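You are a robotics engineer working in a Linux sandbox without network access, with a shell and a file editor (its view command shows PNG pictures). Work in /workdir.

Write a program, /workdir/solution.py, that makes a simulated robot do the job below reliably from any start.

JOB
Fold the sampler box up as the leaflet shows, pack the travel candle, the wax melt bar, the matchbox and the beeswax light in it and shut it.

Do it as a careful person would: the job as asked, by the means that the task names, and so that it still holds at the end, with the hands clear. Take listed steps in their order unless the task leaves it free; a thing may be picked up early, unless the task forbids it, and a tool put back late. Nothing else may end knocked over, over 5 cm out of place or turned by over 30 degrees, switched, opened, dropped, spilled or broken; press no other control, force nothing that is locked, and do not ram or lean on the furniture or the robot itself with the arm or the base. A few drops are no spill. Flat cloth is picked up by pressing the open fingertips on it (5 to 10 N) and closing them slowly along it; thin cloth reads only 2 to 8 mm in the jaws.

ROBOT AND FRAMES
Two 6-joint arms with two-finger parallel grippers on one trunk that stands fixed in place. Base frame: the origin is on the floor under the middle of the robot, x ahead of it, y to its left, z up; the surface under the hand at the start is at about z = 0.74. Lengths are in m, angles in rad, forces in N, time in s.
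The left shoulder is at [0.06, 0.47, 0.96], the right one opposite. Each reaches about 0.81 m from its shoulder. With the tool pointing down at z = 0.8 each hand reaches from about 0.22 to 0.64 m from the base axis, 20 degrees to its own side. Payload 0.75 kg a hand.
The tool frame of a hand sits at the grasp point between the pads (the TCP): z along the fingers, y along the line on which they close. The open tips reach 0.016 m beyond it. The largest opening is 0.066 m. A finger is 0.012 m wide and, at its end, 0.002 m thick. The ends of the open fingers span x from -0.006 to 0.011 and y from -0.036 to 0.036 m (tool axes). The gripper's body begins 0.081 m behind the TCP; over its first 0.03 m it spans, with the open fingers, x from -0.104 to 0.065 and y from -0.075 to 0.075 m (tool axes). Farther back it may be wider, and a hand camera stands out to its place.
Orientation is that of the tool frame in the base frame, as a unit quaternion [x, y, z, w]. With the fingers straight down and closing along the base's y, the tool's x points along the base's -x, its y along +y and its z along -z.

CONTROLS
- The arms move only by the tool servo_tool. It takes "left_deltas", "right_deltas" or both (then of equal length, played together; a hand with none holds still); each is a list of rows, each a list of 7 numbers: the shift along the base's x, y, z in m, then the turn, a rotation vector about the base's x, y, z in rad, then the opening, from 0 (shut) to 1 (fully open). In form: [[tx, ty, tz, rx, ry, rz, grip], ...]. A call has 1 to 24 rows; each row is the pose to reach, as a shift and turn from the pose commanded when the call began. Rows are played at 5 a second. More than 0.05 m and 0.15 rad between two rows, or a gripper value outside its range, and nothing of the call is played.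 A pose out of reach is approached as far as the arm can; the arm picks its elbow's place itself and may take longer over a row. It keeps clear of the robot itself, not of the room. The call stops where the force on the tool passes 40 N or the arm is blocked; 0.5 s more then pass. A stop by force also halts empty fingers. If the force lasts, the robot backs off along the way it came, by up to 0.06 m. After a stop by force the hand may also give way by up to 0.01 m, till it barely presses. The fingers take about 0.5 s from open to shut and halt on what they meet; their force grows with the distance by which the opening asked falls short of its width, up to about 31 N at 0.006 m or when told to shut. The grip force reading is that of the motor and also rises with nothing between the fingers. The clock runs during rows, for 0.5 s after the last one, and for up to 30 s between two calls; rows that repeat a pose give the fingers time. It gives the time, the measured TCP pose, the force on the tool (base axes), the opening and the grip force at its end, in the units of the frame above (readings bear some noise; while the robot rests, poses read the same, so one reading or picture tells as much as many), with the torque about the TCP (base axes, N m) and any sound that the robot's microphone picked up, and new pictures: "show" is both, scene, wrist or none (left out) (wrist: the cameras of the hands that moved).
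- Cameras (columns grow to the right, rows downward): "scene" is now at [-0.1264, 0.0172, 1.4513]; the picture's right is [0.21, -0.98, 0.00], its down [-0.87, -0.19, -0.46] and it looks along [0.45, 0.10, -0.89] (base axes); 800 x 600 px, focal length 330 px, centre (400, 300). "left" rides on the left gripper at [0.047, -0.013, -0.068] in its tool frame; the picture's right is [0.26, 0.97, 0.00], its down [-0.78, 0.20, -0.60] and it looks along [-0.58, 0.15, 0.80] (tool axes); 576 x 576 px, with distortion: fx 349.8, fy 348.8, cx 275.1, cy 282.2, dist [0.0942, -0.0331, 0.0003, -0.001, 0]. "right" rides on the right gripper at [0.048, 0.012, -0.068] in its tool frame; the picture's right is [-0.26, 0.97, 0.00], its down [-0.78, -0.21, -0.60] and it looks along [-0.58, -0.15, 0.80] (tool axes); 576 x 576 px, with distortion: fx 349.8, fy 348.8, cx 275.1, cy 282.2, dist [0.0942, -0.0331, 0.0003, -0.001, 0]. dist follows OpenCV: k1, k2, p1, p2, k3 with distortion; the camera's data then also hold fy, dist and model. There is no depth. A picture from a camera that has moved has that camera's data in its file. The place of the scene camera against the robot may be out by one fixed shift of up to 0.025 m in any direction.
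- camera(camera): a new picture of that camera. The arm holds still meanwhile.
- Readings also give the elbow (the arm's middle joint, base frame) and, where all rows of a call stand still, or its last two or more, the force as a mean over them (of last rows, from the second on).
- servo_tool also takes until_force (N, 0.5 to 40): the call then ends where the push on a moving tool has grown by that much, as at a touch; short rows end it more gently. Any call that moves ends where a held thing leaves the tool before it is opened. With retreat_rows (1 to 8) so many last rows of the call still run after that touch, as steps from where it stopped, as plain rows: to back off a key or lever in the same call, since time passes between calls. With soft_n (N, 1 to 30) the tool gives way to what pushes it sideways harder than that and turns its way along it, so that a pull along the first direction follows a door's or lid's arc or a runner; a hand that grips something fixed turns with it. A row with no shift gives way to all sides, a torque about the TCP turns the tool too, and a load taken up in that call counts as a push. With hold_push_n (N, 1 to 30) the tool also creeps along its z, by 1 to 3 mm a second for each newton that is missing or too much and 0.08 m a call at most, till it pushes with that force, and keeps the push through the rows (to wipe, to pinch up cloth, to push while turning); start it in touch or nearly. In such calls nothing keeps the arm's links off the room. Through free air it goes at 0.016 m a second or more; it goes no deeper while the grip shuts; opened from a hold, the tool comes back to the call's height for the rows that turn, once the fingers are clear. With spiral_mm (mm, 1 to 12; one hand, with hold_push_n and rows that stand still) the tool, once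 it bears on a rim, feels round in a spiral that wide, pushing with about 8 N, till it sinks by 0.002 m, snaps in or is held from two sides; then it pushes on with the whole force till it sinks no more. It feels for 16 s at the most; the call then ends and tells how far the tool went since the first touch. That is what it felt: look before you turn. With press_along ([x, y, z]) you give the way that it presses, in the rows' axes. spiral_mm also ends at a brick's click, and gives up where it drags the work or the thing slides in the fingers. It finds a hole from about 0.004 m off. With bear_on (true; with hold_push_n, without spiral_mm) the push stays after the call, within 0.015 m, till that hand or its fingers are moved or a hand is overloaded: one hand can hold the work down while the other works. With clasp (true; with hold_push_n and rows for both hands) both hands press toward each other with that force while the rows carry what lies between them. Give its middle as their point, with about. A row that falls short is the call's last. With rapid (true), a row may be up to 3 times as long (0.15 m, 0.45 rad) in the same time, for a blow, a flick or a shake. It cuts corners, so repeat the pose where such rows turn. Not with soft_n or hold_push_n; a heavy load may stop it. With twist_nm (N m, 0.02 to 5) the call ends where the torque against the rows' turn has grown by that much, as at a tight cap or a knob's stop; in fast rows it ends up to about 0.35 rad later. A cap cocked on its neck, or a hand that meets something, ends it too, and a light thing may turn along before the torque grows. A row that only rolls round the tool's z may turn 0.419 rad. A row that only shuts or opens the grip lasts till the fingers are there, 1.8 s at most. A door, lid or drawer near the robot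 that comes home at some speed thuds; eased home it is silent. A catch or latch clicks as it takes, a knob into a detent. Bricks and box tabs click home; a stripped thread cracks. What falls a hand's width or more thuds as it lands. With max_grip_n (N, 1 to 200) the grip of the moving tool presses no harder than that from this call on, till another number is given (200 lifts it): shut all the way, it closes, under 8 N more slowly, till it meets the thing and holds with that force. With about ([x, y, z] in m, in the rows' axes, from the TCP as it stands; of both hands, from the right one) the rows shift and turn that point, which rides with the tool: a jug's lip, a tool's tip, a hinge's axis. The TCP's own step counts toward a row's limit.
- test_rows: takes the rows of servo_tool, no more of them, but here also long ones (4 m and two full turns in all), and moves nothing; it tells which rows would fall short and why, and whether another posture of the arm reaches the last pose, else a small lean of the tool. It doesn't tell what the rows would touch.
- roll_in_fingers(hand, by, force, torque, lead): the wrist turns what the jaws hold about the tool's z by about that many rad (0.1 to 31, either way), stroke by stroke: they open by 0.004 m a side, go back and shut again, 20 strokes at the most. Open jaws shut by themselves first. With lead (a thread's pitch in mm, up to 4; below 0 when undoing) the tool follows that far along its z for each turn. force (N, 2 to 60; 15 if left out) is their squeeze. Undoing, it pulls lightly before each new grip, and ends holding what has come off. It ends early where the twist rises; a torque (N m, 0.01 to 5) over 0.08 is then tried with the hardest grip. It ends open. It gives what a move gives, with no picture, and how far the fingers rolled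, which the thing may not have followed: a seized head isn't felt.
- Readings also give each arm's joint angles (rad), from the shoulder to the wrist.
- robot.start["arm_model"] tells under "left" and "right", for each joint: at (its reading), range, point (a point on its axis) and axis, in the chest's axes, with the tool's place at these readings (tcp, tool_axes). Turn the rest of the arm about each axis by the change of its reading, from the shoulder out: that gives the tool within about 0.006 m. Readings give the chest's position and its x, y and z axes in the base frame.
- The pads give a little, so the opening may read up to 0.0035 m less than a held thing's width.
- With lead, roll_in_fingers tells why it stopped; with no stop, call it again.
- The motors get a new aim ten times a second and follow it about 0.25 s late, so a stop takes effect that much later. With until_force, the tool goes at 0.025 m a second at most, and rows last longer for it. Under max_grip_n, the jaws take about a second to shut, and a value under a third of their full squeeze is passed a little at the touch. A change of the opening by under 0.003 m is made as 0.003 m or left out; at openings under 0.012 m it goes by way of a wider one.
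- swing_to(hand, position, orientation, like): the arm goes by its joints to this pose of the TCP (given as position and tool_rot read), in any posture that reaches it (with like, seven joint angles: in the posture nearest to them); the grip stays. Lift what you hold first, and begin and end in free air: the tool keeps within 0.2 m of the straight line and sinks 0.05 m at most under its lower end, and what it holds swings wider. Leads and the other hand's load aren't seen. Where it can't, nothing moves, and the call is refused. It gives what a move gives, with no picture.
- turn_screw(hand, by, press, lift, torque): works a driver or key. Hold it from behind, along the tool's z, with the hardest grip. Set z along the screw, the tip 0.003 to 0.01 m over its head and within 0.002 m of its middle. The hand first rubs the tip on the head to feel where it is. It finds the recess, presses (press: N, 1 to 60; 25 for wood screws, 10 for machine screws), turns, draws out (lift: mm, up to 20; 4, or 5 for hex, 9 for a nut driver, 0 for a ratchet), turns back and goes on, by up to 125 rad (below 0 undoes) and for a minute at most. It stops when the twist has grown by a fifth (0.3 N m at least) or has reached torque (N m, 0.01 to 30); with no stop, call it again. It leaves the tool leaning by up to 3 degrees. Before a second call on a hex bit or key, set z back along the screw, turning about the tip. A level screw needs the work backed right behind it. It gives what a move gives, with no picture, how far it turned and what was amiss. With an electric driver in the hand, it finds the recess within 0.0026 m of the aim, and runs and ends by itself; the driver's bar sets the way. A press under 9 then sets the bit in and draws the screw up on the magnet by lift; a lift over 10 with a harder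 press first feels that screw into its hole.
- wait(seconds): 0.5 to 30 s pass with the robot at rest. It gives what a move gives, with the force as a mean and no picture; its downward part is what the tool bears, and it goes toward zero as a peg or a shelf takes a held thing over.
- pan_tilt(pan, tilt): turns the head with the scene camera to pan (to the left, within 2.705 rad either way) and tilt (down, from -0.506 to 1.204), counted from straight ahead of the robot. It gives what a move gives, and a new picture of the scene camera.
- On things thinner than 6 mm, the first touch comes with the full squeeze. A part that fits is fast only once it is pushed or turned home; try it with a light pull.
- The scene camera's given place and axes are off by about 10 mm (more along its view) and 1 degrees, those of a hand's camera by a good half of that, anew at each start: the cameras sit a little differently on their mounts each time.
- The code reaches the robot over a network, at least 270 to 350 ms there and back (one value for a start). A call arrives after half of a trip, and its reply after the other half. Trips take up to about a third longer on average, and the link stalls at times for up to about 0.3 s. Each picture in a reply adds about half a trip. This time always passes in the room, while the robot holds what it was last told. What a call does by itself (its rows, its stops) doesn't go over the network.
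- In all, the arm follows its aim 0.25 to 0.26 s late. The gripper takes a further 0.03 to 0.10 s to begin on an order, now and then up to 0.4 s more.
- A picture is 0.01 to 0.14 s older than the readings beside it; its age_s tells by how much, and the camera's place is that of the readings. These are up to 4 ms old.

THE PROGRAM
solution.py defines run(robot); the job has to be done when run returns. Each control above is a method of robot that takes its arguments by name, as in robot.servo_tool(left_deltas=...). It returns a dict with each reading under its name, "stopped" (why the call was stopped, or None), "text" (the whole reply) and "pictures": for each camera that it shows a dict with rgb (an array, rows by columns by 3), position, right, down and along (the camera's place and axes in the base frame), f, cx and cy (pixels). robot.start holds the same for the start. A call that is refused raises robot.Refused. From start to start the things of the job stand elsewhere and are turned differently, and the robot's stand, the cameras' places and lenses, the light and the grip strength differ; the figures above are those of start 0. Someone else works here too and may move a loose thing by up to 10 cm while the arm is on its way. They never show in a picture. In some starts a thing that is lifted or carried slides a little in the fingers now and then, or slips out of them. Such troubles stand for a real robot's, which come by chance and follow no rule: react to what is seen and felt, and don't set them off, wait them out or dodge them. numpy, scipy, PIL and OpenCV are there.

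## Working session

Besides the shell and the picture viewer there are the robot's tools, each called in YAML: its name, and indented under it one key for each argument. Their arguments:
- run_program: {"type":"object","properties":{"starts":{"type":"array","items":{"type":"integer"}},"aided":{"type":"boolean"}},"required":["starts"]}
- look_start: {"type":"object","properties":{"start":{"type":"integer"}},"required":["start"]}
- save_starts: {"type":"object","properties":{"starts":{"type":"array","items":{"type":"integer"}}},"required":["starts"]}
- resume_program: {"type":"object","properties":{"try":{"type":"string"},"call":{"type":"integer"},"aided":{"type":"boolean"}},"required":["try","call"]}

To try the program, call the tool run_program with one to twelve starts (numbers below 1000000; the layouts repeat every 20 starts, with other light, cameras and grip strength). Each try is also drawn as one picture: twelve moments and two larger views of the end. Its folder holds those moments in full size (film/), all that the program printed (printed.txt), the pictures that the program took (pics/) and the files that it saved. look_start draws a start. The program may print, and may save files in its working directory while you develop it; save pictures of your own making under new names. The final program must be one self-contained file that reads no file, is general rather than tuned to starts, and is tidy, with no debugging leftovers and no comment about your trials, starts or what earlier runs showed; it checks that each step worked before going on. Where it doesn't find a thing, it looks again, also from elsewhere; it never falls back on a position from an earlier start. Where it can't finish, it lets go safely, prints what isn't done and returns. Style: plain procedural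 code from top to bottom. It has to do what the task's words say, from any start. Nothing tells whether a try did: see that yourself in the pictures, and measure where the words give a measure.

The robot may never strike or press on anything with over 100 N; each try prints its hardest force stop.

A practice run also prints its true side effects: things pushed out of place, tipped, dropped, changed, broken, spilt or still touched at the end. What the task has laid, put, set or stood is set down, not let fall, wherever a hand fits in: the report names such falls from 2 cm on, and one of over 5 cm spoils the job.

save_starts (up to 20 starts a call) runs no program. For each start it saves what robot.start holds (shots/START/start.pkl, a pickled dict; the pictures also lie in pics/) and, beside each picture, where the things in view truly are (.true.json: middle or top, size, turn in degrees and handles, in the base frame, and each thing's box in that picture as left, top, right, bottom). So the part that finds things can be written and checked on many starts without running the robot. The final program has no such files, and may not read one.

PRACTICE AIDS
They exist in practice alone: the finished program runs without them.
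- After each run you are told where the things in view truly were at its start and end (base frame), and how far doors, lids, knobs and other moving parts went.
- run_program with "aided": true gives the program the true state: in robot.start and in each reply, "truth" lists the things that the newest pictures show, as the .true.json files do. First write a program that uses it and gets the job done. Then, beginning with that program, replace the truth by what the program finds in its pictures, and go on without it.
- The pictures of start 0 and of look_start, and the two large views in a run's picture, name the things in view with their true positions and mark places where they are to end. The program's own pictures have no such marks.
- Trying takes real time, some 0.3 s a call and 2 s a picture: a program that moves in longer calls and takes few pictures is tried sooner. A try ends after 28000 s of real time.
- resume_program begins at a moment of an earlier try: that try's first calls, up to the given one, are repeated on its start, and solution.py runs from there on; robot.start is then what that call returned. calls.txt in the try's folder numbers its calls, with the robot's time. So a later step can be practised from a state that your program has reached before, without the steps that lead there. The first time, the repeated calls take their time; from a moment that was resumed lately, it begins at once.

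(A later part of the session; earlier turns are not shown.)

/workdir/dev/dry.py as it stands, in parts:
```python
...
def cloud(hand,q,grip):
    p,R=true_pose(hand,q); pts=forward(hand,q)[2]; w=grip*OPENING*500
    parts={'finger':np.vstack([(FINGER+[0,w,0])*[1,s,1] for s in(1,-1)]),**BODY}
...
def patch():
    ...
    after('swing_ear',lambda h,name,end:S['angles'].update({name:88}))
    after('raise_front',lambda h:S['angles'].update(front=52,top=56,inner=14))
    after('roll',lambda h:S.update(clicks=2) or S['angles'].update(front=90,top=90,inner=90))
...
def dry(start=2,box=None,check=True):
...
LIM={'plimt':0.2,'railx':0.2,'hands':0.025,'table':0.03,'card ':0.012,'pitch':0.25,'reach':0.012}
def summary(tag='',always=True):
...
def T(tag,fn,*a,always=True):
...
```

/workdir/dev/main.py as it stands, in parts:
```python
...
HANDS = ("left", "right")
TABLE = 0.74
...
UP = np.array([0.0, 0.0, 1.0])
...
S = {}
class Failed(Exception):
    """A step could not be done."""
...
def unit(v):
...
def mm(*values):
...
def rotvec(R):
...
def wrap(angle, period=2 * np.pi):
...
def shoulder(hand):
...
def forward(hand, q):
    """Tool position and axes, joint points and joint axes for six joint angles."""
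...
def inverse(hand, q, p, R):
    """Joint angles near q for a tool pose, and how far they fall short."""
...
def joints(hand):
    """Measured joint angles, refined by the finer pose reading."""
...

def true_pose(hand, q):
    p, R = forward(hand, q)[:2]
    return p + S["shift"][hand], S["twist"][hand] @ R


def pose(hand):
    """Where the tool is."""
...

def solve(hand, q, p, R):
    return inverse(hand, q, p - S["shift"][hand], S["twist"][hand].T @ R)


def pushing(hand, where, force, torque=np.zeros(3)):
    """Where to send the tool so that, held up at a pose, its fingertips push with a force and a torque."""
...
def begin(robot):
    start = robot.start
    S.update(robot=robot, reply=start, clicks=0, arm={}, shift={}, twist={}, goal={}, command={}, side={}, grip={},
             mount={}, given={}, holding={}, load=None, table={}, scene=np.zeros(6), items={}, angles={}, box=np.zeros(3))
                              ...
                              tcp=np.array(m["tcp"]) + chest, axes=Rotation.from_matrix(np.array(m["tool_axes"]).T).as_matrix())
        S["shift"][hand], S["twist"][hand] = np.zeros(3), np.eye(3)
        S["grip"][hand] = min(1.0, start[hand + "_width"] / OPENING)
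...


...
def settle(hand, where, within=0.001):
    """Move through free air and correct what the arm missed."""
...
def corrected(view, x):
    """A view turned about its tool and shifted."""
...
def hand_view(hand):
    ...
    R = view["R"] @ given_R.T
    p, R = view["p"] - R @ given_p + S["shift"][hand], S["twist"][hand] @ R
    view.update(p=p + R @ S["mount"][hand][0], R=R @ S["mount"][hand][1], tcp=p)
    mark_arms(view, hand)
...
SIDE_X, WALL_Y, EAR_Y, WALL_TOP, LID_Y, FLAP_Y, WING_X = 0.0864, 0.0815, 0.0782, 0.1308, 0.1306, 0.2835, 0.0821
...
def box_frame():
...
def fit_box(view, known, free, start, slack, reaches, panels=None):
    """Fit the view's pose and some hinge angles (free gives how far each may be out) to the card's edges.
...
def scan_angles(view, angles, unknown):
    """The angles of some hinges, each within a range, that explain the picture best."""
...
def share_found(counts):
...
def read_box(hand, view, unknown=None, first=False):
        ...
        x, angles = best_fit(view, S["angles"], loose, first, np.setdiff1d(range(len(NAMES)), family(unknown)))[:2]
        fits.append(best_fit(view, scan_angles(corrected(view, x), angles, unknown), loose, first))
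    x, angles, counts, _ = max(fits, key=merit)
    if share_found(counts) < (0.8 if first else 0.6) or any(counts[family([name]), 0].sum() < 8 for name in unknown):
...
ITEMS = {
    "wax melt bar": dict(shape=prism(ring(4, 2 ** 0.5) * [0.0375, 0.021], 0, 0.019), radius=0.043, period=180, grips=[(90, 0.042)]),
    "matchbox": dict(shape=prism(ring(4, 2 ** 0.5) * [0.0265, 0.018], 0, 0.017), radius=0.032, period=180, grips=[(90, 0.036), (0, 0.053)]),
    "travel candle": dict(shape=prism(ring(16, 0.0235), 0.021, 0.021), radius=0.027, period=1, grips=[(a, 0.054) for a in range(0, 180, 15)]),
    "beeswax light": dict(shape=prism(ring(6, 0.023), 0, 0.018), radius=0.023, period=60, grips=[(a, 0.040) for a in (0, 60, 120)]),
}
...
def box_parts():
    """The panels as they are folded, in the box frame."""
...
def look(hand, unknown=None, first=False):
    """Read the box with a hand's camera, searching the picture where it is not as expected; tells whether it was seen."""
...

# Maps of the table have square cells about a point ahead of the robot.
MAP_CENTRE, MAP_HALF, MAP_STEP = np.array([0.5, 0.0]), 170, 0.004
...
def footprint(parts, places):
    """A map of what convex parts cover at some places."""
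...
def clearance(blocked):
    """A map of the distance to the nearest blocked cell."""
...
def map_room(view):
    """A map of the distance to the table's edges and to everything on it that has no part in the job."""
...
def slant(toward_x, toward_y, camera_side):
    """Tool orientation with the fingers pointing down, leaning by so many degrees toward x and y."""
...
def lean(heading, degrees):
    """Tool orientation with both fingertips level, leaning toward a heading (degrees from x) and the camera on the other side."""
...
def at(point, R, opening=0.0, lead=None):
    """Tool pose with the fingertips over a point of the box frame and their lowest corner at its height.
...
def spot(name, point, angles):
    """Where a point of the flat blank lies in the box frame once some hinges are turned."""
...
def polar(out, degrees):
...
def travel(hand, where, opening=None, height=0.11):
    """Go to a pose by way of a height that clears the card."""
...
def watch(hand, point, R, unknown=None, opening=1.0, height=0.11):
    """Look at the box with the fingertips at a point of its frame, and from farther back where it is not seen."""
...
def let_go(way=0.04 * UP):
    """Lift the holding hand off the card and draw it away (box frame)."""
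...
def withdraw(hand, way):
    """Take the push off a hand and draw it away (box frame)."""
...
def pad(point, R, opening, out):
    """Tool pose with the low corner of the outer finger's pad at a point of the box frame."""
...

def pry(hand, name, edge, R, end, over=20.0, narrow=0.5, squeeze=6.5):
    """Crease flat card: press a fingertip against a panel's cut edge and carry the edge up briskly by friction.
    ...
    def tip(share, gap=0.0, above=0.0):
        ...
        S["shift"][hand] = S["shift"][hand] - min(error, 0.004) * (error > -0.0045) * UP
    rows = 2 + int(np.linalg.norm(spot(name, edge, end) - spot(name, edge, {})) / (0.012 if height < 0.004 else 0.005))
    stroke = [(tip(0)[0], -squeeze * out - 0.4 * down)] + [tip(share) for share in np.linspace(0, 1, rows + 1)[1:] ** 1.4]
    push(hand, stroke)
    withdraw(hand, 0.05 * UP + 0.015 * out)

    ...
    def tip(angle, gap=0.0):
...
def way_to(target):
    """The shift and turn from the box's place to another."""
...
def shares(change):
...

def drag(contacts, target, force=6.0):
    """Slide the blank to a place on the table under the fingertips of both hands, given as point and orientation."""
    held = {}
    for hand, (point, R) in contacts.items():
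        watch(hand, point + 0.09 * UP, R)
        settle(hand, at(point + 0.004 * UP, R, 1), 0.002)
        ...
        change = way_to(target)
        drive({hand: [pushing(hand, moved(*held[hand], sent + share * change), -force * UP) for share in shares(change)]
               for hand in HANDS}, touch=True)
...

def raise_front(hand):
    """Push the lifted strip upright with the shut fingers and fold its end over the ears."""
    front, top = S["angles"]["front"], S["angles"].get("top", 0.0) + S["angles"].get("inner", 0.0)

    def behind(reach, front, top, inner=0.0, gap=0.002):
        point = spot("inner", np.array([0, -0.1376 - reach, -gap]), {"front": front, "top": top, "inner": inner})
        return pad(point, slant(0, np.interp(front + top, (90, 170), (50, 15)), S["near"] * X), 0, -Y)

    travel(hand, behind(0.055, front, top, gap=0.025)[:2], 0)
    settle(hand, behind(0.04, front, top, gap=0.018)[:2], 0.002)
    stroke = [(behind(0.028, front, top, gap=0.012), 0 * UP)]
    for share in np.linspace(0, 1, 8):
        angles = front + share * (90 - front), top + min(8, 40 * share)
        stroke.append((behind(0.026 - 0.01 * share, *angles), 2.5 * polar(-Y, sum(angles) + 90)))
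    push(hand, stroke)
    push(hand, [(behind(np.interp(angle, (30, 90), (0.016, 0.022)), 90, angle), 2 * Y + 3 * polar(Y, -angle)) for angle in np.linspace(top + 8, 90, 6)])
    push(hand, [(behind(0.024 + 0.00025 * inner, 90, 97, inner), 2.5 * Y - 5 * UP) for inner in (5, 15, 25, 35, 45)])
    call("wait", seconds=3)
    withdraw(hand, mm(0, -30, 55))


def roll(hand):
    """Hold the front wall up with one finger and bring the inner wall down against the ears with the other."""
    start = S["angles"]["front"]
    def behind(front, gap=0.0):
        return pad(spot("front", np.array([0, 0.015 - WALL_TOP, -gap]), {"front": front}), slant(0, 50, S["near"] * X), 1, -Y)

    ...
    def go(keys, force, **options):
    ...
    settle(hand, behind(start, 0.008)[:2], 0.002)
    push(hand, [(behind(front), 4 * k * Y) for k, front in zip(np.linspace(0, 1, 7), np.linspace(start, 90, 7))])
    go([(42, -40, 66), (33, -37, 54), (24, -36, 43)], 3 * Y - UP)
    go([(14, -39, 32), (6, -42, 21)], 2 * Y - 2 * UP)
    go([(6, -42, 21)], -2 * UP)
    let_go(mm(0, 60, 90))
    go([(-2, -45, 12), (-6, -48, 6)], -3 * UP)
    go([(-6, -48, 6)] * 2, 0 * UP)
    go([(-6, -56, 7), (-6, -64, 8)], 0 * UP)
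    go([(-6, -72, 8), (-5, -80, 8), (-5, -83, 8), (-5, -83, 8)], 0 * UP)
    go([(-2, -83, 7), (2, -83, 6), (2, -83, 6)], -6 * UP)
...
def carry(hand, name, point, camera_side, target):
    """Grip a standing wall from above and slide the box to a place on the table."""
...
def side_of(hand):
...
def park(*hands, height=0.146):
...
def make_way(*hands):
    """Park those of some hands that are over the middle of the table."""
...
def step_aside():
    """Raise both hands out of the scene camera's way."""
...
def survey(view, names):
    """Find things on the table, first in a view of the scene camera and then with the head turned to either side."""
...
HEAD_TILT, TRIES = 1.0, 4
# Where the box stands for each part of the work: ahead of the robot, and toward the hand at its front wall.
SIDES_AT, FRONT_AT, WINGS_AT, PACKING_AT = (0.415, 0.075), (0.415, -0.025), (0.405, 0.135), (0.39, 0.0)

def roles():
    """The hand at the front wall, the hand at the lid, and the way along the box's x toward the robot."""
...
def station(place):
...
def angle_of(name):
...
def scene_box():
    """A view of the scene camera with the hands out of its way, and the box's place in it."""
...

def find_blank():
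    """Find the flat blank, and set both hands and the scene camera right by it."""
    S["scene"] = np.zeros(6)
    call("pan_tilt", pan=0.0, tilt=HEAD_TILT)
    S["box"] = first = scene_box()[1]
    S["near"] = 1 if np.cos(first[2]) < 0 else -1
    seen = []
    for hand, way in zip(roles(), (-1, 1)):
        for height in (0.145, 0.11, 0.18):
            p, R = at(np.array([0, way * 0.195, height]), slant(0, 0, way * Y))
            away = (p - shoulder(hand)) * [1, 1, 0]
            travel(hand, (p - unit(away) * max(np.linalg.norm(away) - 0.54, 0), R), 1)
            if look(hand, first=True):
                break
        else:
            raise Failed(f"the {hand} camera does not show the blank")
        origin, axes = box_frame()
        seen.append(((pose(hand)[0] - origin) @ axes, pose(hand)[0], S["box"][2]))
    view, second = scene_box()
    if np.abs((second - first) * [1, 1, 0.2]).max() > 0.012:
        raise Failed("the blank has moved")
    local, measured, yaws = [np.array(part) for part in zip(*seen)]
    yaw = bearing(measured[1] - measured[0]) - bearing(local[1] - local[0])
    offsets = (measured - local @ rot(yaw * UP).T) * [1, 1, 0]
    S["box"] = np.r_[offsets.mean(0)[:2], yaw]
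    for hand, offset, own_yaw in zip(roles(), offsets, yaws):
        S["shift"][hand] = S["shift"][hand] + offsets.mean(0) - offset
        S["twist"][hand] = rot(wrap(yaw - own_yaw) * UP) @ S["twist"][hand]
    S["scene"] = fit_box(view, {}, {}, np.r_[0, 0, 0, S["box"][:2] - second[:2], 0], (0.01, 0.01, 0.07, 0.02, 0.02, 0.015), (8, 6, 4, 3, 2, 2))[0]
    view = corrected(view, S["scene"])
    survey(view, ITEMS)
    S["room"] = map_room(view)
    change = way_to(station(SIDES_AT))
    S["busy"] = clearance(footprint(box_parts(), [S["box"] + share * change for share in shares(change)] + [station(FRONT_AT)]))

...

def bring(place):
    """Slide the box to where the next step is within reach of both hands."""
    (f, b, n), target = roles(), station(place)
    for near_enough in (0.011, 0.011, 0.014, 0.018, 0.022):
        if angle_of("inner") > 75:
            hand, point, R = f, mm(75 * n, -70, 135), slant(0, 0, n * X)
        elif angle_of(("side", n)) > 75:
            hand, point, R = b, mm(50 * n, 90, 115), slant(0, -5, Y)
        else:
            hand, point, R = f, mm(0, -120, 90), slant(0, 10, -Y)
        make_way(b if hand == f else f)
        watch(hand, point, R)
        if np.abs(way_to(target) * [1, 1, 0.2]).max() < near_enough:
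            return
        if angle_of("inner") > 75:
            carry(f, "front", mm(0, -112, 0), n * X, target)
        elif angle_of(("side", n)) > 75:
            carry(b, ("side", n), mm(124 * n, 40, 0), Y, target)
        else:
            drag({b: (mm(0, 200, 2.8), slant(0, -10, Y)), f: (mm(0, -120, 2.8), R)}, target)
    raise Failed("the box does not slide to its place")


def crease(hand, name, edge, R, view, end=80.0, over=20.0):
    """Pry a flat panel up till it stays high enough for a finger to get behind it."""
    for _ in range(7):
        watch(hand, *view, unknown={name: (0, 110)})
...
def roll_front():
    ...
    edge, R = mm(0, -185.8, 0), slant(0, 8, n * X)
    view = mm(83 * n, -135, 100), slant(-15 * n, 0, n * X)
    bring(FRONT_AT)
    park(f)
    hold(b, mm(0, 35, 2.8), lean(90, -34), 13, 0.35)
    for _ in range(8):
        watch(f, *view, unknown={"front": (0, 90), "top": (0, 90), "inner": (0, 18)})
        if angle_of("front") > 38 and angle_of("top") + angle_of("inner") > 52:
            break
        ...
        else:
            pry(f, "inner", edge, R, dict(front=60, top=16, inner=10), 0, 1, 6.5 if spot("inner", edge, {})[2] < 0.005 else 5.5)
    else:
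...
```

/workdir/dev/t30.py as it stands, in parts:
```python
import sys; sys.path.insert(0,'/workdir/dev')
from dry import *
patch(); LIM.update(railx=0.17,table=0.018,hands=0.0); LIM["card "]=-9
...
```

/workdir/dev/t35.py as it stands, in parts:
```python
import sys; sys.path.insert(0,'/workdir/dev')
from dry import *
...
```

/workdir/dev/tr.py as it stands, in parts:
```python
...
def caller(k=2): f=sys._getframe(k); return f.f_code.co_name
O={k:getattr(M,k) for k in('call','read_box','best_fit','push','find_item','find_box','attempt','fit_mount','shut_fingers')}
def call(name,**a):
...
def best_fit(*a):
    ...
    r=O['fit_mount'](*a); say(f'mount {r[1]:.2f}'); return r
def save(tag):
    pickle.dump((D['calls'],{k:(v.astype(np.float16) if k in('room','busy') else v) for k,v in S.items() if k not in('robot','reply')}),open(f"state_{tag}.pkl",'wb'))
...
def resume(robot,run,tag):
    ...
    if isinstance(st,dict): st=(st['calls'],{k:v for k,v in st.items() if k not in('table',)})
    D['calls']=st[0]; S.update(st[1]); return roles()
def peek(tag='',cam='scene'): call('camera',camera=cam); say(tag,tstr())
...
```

View /workdir/pics/m.png

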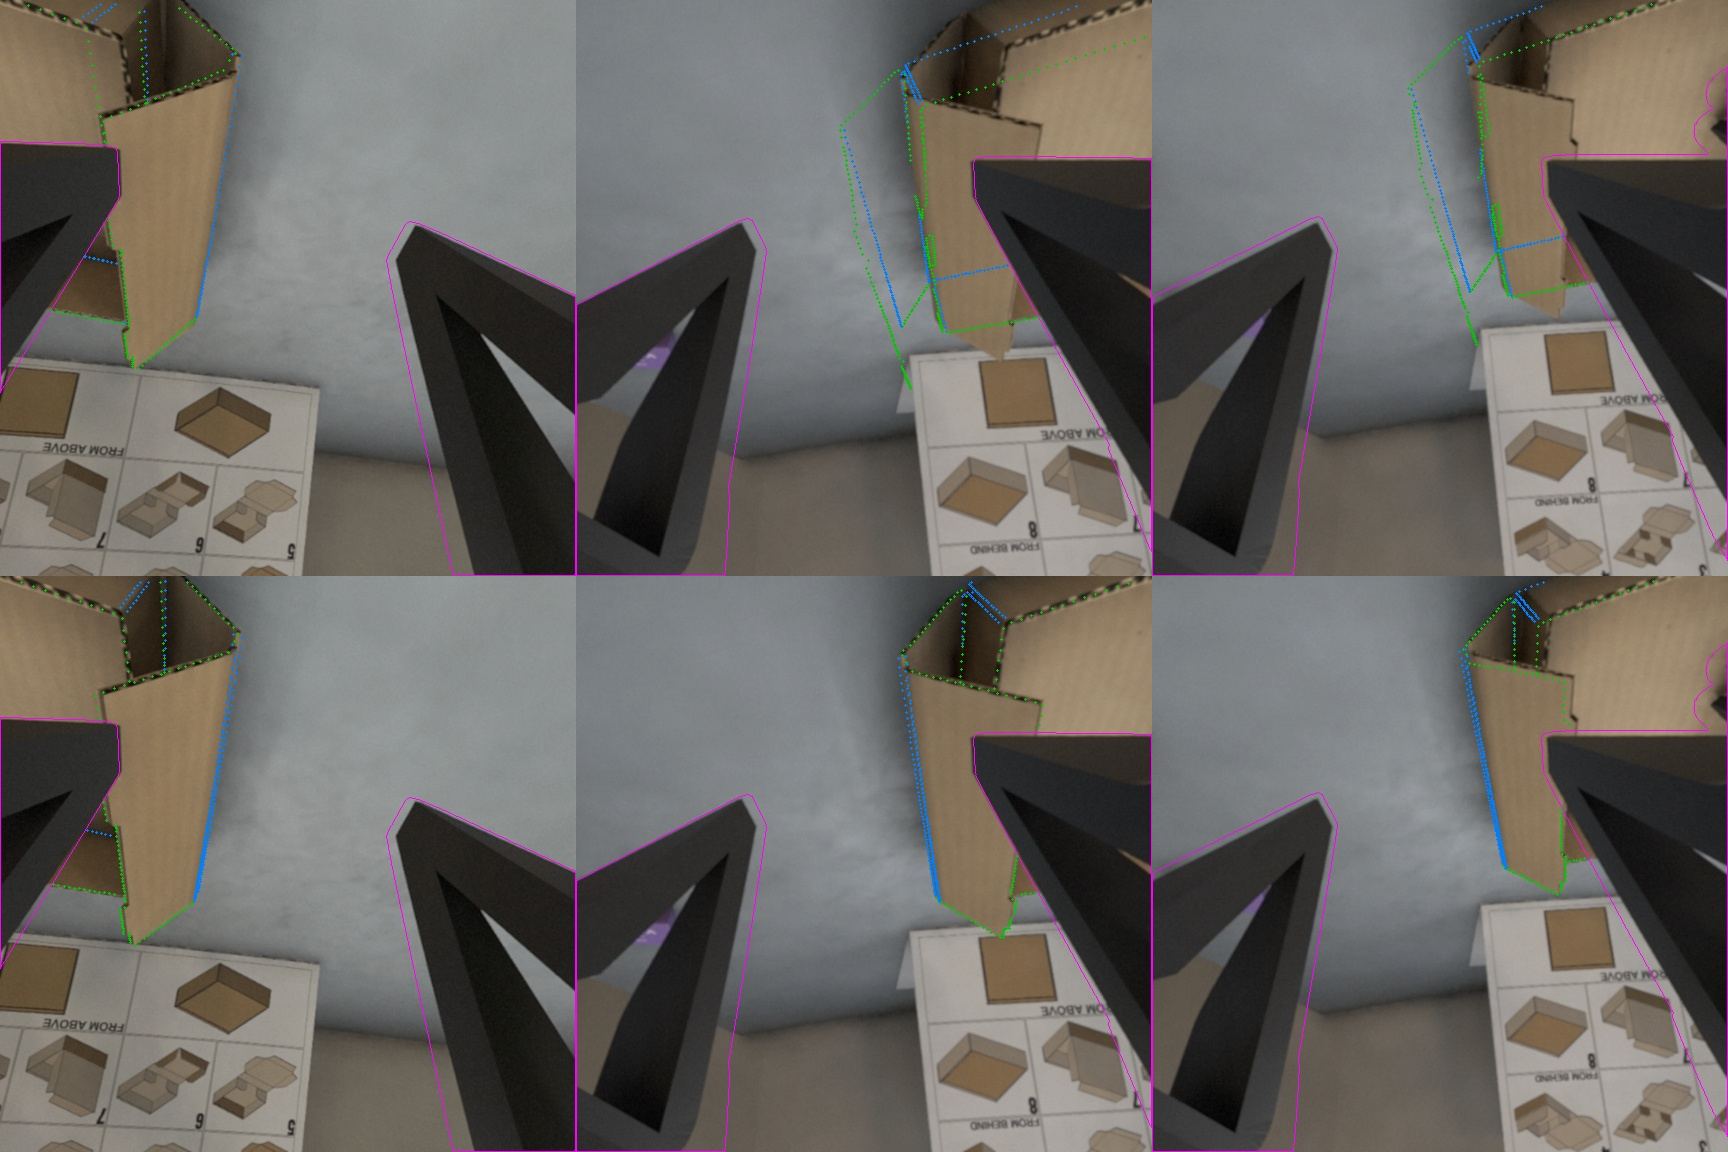

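```bash
cd /workdir/dev; cat > ed1.py <<'E'
s=open('main.py').read()
def rep(a,b,n=1):
    global s
    assert s.count(a)==n,(a,s.count(a)); s=s.replace(a,b)
def fn(name,new):
    global s
    i=s.index(f'\ndef {name}(')+1; j=s.index('\n\n\n',i); s=s[:i]+new.strip('\n')+s[j:]
fn('true_pose','''
def true_pose(hand, q):
    """The tool's pose for some joint readings, set right by what the hand's camera has shown."""
    p, R = forward(hand, q + S["offset"][hand])[:2]
    return p + S["shift"][hand], S["twist"][hand] @ R
''')
fn('solve','''
def solve(hand, q, p, R):
    q, short = inverse(hand, q + S["offset"][hand], p - S["shift"][hand], S["twist"][hand].T @ R)
    return q - S["offset"][hand], short
''')
rep('arm={}, shift={},','arm={}, offset={}, shift={},')
rep('S["shift"][hand], S["twist"][hand] = np.zeros(3), np.eye(3)','S["offset"][hand], S["shift"][hand], S["twist"][hand] = np.zeros(6), np.zeros(3), np.eye(3)')
rep('''    p, R = view["p"] - R @ given_p + S["shift"][hand], S["twist"][hand] @ R
''','''    p, R = true_pose(hand, inverse(hand, joints(hand), view["p"] - R @ given_p, R)[0])
''')
rep('''        fits.append(best_fit(view, scan_angles(corrected(view, x), angles, unknown), loose, first))
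''','''        for guess in (corrected(view, x), view):
            fits.append(best_fit(view, scan_angles(guess, angles, unknown), loose, first))
            if share_found(max(fits, key=merit)[2]) > 0.88:
                break
''')
rep('''# Maps of the table have''','''def calibrate(sights):
    """Find the joints' offsets and the blank's place from tool poses (box frame) that the cameras showed at some joint readings."""
    def misfit(x):
        S["box"], S["offset"] = x[:3], dict(zip(HANDS, x[3:].reshape(2, 6)))
        origin, axes = box_frame()
        errors = [S["offset"][hand] / (0.03, 0.015, 0.025, 0.06, 0.04, 0.03) for hand in HANDS]
        errors += [(true_pose(hand, arm["at"])[0] - arm["tcp"]) / 0.005 for hand, arm in S["arm"].items()]
        for hand, q, p, R in sights:
            p1, R1 = true_pose(hand, q)
            errors += [rotvec(R1 @ (axes @ R).T) / 0.007, (p1 - origin - axes @ p) / 0.0015]
        return np.concatenate(errors)

    S["shift"], S["twist"] = dict.fromkeys(HANDS, np.zeros(3)), dict.fromkeys(HANDS, np.eye(3))
    misfit(least_squares(misfit, np.r_[S["box"], np.zeros(12)], loss="soft_l1", f_scale=1.5, x_scale=0.01).x)


# Maps of the table have''')
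fn('find_blank','''
def find_blank():
    """Find the flat blank, and set both arms and the scene camera right by it."""
    S["scene"] = np.zeros(6)
    call("pan_tilt", pan=0.0, tilt=HEAD_TILT)
    S["box"] = first = scene_box()[1]
    S["near"] = 1 if np.cos(first[2]) < 0 else -1
    sights = []
    for hand, way in zip(roles(), (-1, 1)):
        k = side_of(hand)
        p, R = at(np.array([0, way * 0.195, 0.145]), slant(0, 0, way * Y))
        away = (p - shoulder(hand)) * [1, 1, 0]
        tour = [(p - unit(away) * max(np.linalg.norm(away) - 0.54, 0), R)]
        tour += [(mm(x, k * y, 140) + TABLE * UP, slant(toward_x, k * toward_y, camera_side)) for x, y, toward_x, toward_y, camera_side in (
            (390, 130, 0, 0, -X), (430, 140, 0, -45, -X), (440, 40, 0, -30, -k * Y), (420, 80, 0, 20, -X), (350, 60, 25, 15, -X))]
        for where in tour:
            travel(hand, where, 1)
            if look(hand, first=True):
                (origin, axes), (p, R) = box_frame(), pose(hand)
                sights.append((hand, joints(hand), (p - origin) @ axes, axes.T @ R))
                calibrate(sights)
        if sum(sight[0] == hand for sight in sights) < 3:
            raise Failed(f"the {hand} camera does not show the blank")
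        park(hand)
    view, second = scene_box()
    if np.abs((second - first) * [1, 1, 0.2]).max() > 0.012:
        raise Failed("the blank has moved")
    S["scene"] = fit_box(view, {}, {}, np.r_[0, 0, 0, S["box"][:2] - second[:2], 0], (0.01, 0.01, 0.07, 0.02, 0.02, 0.015), (8, 6, 4, 3, 2, 2))[0]
    view = corrected(view, S["scene"])
    survey(view, ITEMS)
    S["room"] = map_room(view)
    change = way_to(station(SIDES_AT))
    S["busy"] = clearance(footprint(box_parts(), [S["box"] + share * change for share in shares(change)] + [station(FRONT_AT)]))
''')
rep('= (0.415, 0.075), (0.415, -0.025)','= (0.407, 0.086), (0.412, -0.025)')
# drag
rep('''def drag(contacts, target, force=6.0):
    """Slide the blank to a place on the table under the fingertips of both hands, given as point and orientation."""
    held = {}
    for hand, (point, R) in contacts.items():
''','''def drag(contacts, target):
    """Slide the blank to a place on the table under the fingertips of both hands, given as point, orientation and force."""
    held = {}
    for hand, (point, R, force) in contacts.items():
''')
rep('sent + share * change), -force * UP) for share','sent + share * change), -contacts[hand][2] * UP) for share')
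fn('bring','''
def bring(place):
    """Slide the box to where the next step is within reach of both hands."""
    (f, b, n), target = roles(), station(place)
    start, sent, weights = S["box"], None, np.array([1, 1, 0.2])
    for near_enough in (0.009, 0.009, 0.009, 0.012, 0.015, 0.02):
        if angle_of("inner") > 75:
            hand, point, R = f, mm(75 * n, -70, 135), slant(0, 0, n * X)
        elif angle_of(("side", n)) > 75:
            hand, point, R = b, mm(50 * n, 90, 115), slant(0, -5, Y)
        else:
            hand, point, R = f, mm(0, -120, 90), slant(0, 10, -Y)
        make_way(b if hand == f else f)
        watch(hand, point, R)
        if np.abs(way_to(target) * weights).max() < near_enough:
            return
        if angle_of("inner") > 75:
            carry(f, "front", mm(0, -112, 0), n * X, target)
        elif angle_of(("side", n)) > 75:
            carry(b, ("side", n), mm(124 * n, 40, 0), Y, target)
        else:
            followed = 1.0 if sent is None else np.clip(-way_to(start) * weights @ sent / (sent @ sent), 0.6, 1.0)
            start, sent = S["box"], way_to(target) / followed * weights
            drag({b: (mm(0, 200, 2.8), slant(0, -10, Y), 7), f: (mm(0, -120, 2.8), R, 10)}, start + sent / weights)
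    raise Failed("the box does not slide to its place")
''')
# pry
rep('narrow=0.5, squeeze=6.5):','narrow=0.5, squeeze=6.5, stride=0.005):')
rep('''    rows = 2 + int(np.linalg.norm(spot(name, edge, end) - spot(name, edge, {})) / (0.012 if height < 0.004 else 0.005))
    stroke = [(tip(0)[0], -squeeze * out - 0.4 * down)] + [tip(share) for share in np.linspace(0, 1, rows + 1)[1:] ** 1.4]
    push(hand, stroke)
''','''    length = np.linalg.norm(spot(name, edge, end) - spot(name, edge, {}))
    ways = np.r_[0.004, 0.012, np.arange(0.02, length, stride), length]
    push(hand, [(tip(0)[0], -squeeze * out - 0.4 * down)] + [tip(way / length) for way in ways])
''')
fn('raise_front','''
def raise_front(hand):
    """Push the lifted strip upright with the shut fingers and fold its end over the ears; the tips stay on one spot of it."""
    front, bent = angle_of("front"), angle_of("top") + angle_of("inner")

    def behind(front, bent, reach=0.03, gap=0.002):
        top = min(0.84 * bent, 90)
        point = spot("inner", np.array([0, -0.1376 - reach, -gap]), {"front": front, "top": top, "inner": bent - top})
        return pad(point, slant(0, np.interp(front + bent, (90, 180), (50, 15)), S["near"] * X), 0, -Y)

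    travel(hand, behind(front, bent, 0.055, 0.032)[:2], 0)
    settle(hand, behind(front, bent, 0.04, 0.026)[:2], 0.002)
    stroke = [(behind(front, bent, 0.03, 0.018), 0 * UP)]
    for share in np.linspace(0, 1, 8):
        angles = front + share * (88 - front), bent + min(8, 40 * share)
        stroke.append((behind(*angles, gap=max(0.002, 0.01 - 0.03 * share)), 2 * polar(-Y, sum(angles) + 90)))
    for angle in np.linspace(bent + 8, 132, 11)[1:]:
        stroke.append((behind(np.interp(angle, (30, 80), (89, 86)), angle), np.interp(angle, (30, 90), (2.5, 4)) * polar(Y, -angle) + Y))
    push(hand, stroke)
    call("wait", seconds=3)
    withdraw(hand, mm(0, -20, 60))
    S["angles"].update(front=52.0, top=50.0, inner=24.0)
''')
rep('np.array([0, 0.015 - WALL_TOP, -gap])','np.array([0, 0.012 - WALL_TOP, -gap])')
rep('''    push(hand, [(behind(front), 4 * k * Y) for k, front in zip(np.linspace(0, 1, 7), np.linspace(start, 90, 7))])
    go([(42, -40, 66), (33, -37, 54), (24, -36, 43)], 3 * Y - UP)
    go([(14, -39, 32), (6, -42, 21)], 2 * Y - 2 * UP)
    go([(6, -42, 21)], -2 * UP)
    let_go(mm(0, 60, 90))
    go([(-2, -45, 12), (-6, -48, 6)], -3 * UP)
    go([(-6, -48, 6)] * 2, 0 * UP)
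    go([(-6, -56, 7), (-6, -64, 8)], 0 * UP)
''','''    push(hand, [(behind(front), 3 * k * Y) for k, front in zip(np.linspace(0, 1, 7), np.linspace(start, 88, 7))])
    go([(43, -46, 74), (36, -45, 65), (28, -44, 59), (20, -43, 53)], 2.5 * Y - UP)
    go([(12, -43, 47), (5, -44, 41)], 1.5 * Y - 2 * UP)
    go([(0, -46, 36), (-3, -49, 31)], 0.5 * Y - 3 * UP)
    let_go(mm(0, 60, 90))
    go([(-4, -51, 26), (-5, -54, 21), (-6, -57, 17), (-6, -60, 13)], -3 * UP)
    go([(-6, -64, 11), (-6, -68, 9)], -1.5 * UP)
''')
rep('''    view = mm(83 * n, -135, 100), slant(-15 * n, 0, n * X)
''','')
rep('lean(90, -34), 13, 0.35)','lean(90, -34), 13, 0)')
rep('''        watch(f, *view, unknown={"front": (0, 90), "top": (0, 90), "inner": (0, 18)})
        if angle_of("front") > 38 and angle_of("top") + angle_of("inner") > 52:''','''        view = np.array([0.088 * n, spot("inner", edge, {})[1] / 2 - 0.04, 0.115]), slant(-15 * n, 0, n * X)
        watch(f, *view, unknown=dict.fromkeys(("front", "top", "inner"), (0, 72)), height=0.13)
        if angle_of("front") > 38 and angle_of("top") + angle_of("inner") > 58:''')
rep('[2] < 0.005 else 5.5)','[2] < 0.005 else 5.5, 0.012)')
open('main.py','w').write(s)
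E
python ed1.py
python - <<'E'
s=open('/workdir/dev/dry.py').read()
s=s.replace("front=52,top=56,inner=14","front=52,top=50,inner=24"); open('/workdir/dev/dry.py','w').write(s)
s=open('/workdir/dev/tr.py').read()
s=s.replace("'shut_fingers')}","'shut_fingers','calibrate')}")
s=s.replace("def save(tag):","""def calibrate(sights):
    O['calibrate'](sights); h=sights[-1][0]; o,B=box_frame(); tb=true_box()
    say('cal',h[0],fm(np.degrees(S['offset'][h])),'res',*[fm((true_pose(k,q)[0]-o-B@p)*1000,0) for k,q,p,R in sights if k==h and len(sights)%6==0],tb is not None and fm(np.r_[(S['box']-tb)[:2]*1000,np.degrees(wrap(S['box'][2]-tb[2]))]))
def save(tag):""")
s=s.replace("D['calls']=st[0]; S.update(st[1]);","D['calls']=st[0]; S.update(offset=dict.fromkeys(HANDS,np.zeros(6))); S.update(st[1]);")
open('/workdir/dev/tr.py','w').write(s)
E
python t35.py 8 9; cat > t49.py <<'E'
import sys; sys.path.insert(0,'/workdir/dev')
from dry import *
patch(); LIM.update(railx=0.2,table=0.04,hands=0.06,plimt=0.1)
M.scene_box=lambda:(step_aside(),(None,S['box']))[1]; M.calibrate=lambda s:None
def stop(*a): raise Failed('end')
M.fit_box=lambda *a:(summary('cal'),stop())
for st in range(0,20,3):
    dry(st); T('x',M.find_blank)
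E
python t49.py | grep -v "FAILED end"
```

```text
   raise_front l  | table l=19(rail 1/2 settle:1097)
   roll l  | hands=22(rail/cam 2/3 push:1123) plimt l=11(j1 push:1123)
rolling the front wall | 
cal | 
cal | 
cal | 
cal | 
cal | 
cal | 
cal | 
```

```bash
cd /workdir/dev; python - <<'E'
s=open('main.py').read()
a='''        return pad(point, slant(0, np.interp(front + bent, (90, 180), (50, 15)), S["near"] * X), 0, -Y)'''
assert a in s
s=s.replace(a,'''        return pad(np.r_[point[:2], max(point[2], 0.012)], slant(0, np.interp(front + bent, (90, 180), (50, 15)), S["near"] * X), 0, -Y)''')
open('main.py','w').write(s)
E
cat > ../solution.py <<'E'
import sys; sys.path.insert(0,'/workdir/dev')
from tr import *
@guarded
def run(robot):
    M.begin(robot); M.TRIES=2; D.update(loud={'raise_front','go','roll','tuck_flap','press_lid','lower_lid'},chunk=4,force=34)
    print(steps(robot,0))
E
python t30.py 1 7 | tail
```

```text
folding in the front ears | plimt l=0(j5 push:1045)
folding in the back ears | plimt r=0(j5 push:1045)
rolling the front wall | plimt l=10(j1 push:1123)
folding the lid's wings and flap | plimt l=10(j1 push:1010) plimt r=10(j1 push:1003)
packing the wax melt bar | plimt r=9(j1 set_down:1363)
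packing the matchbox | plimt r=2(j1 pick:1340)
packing the travel candle | plimt r=10(j1 travel:1233)
packing the beeswax light | plimt l=6(j1 set_down:1363)
raising the lid | plimt r=3(j4 push:1199)
390 3057
```

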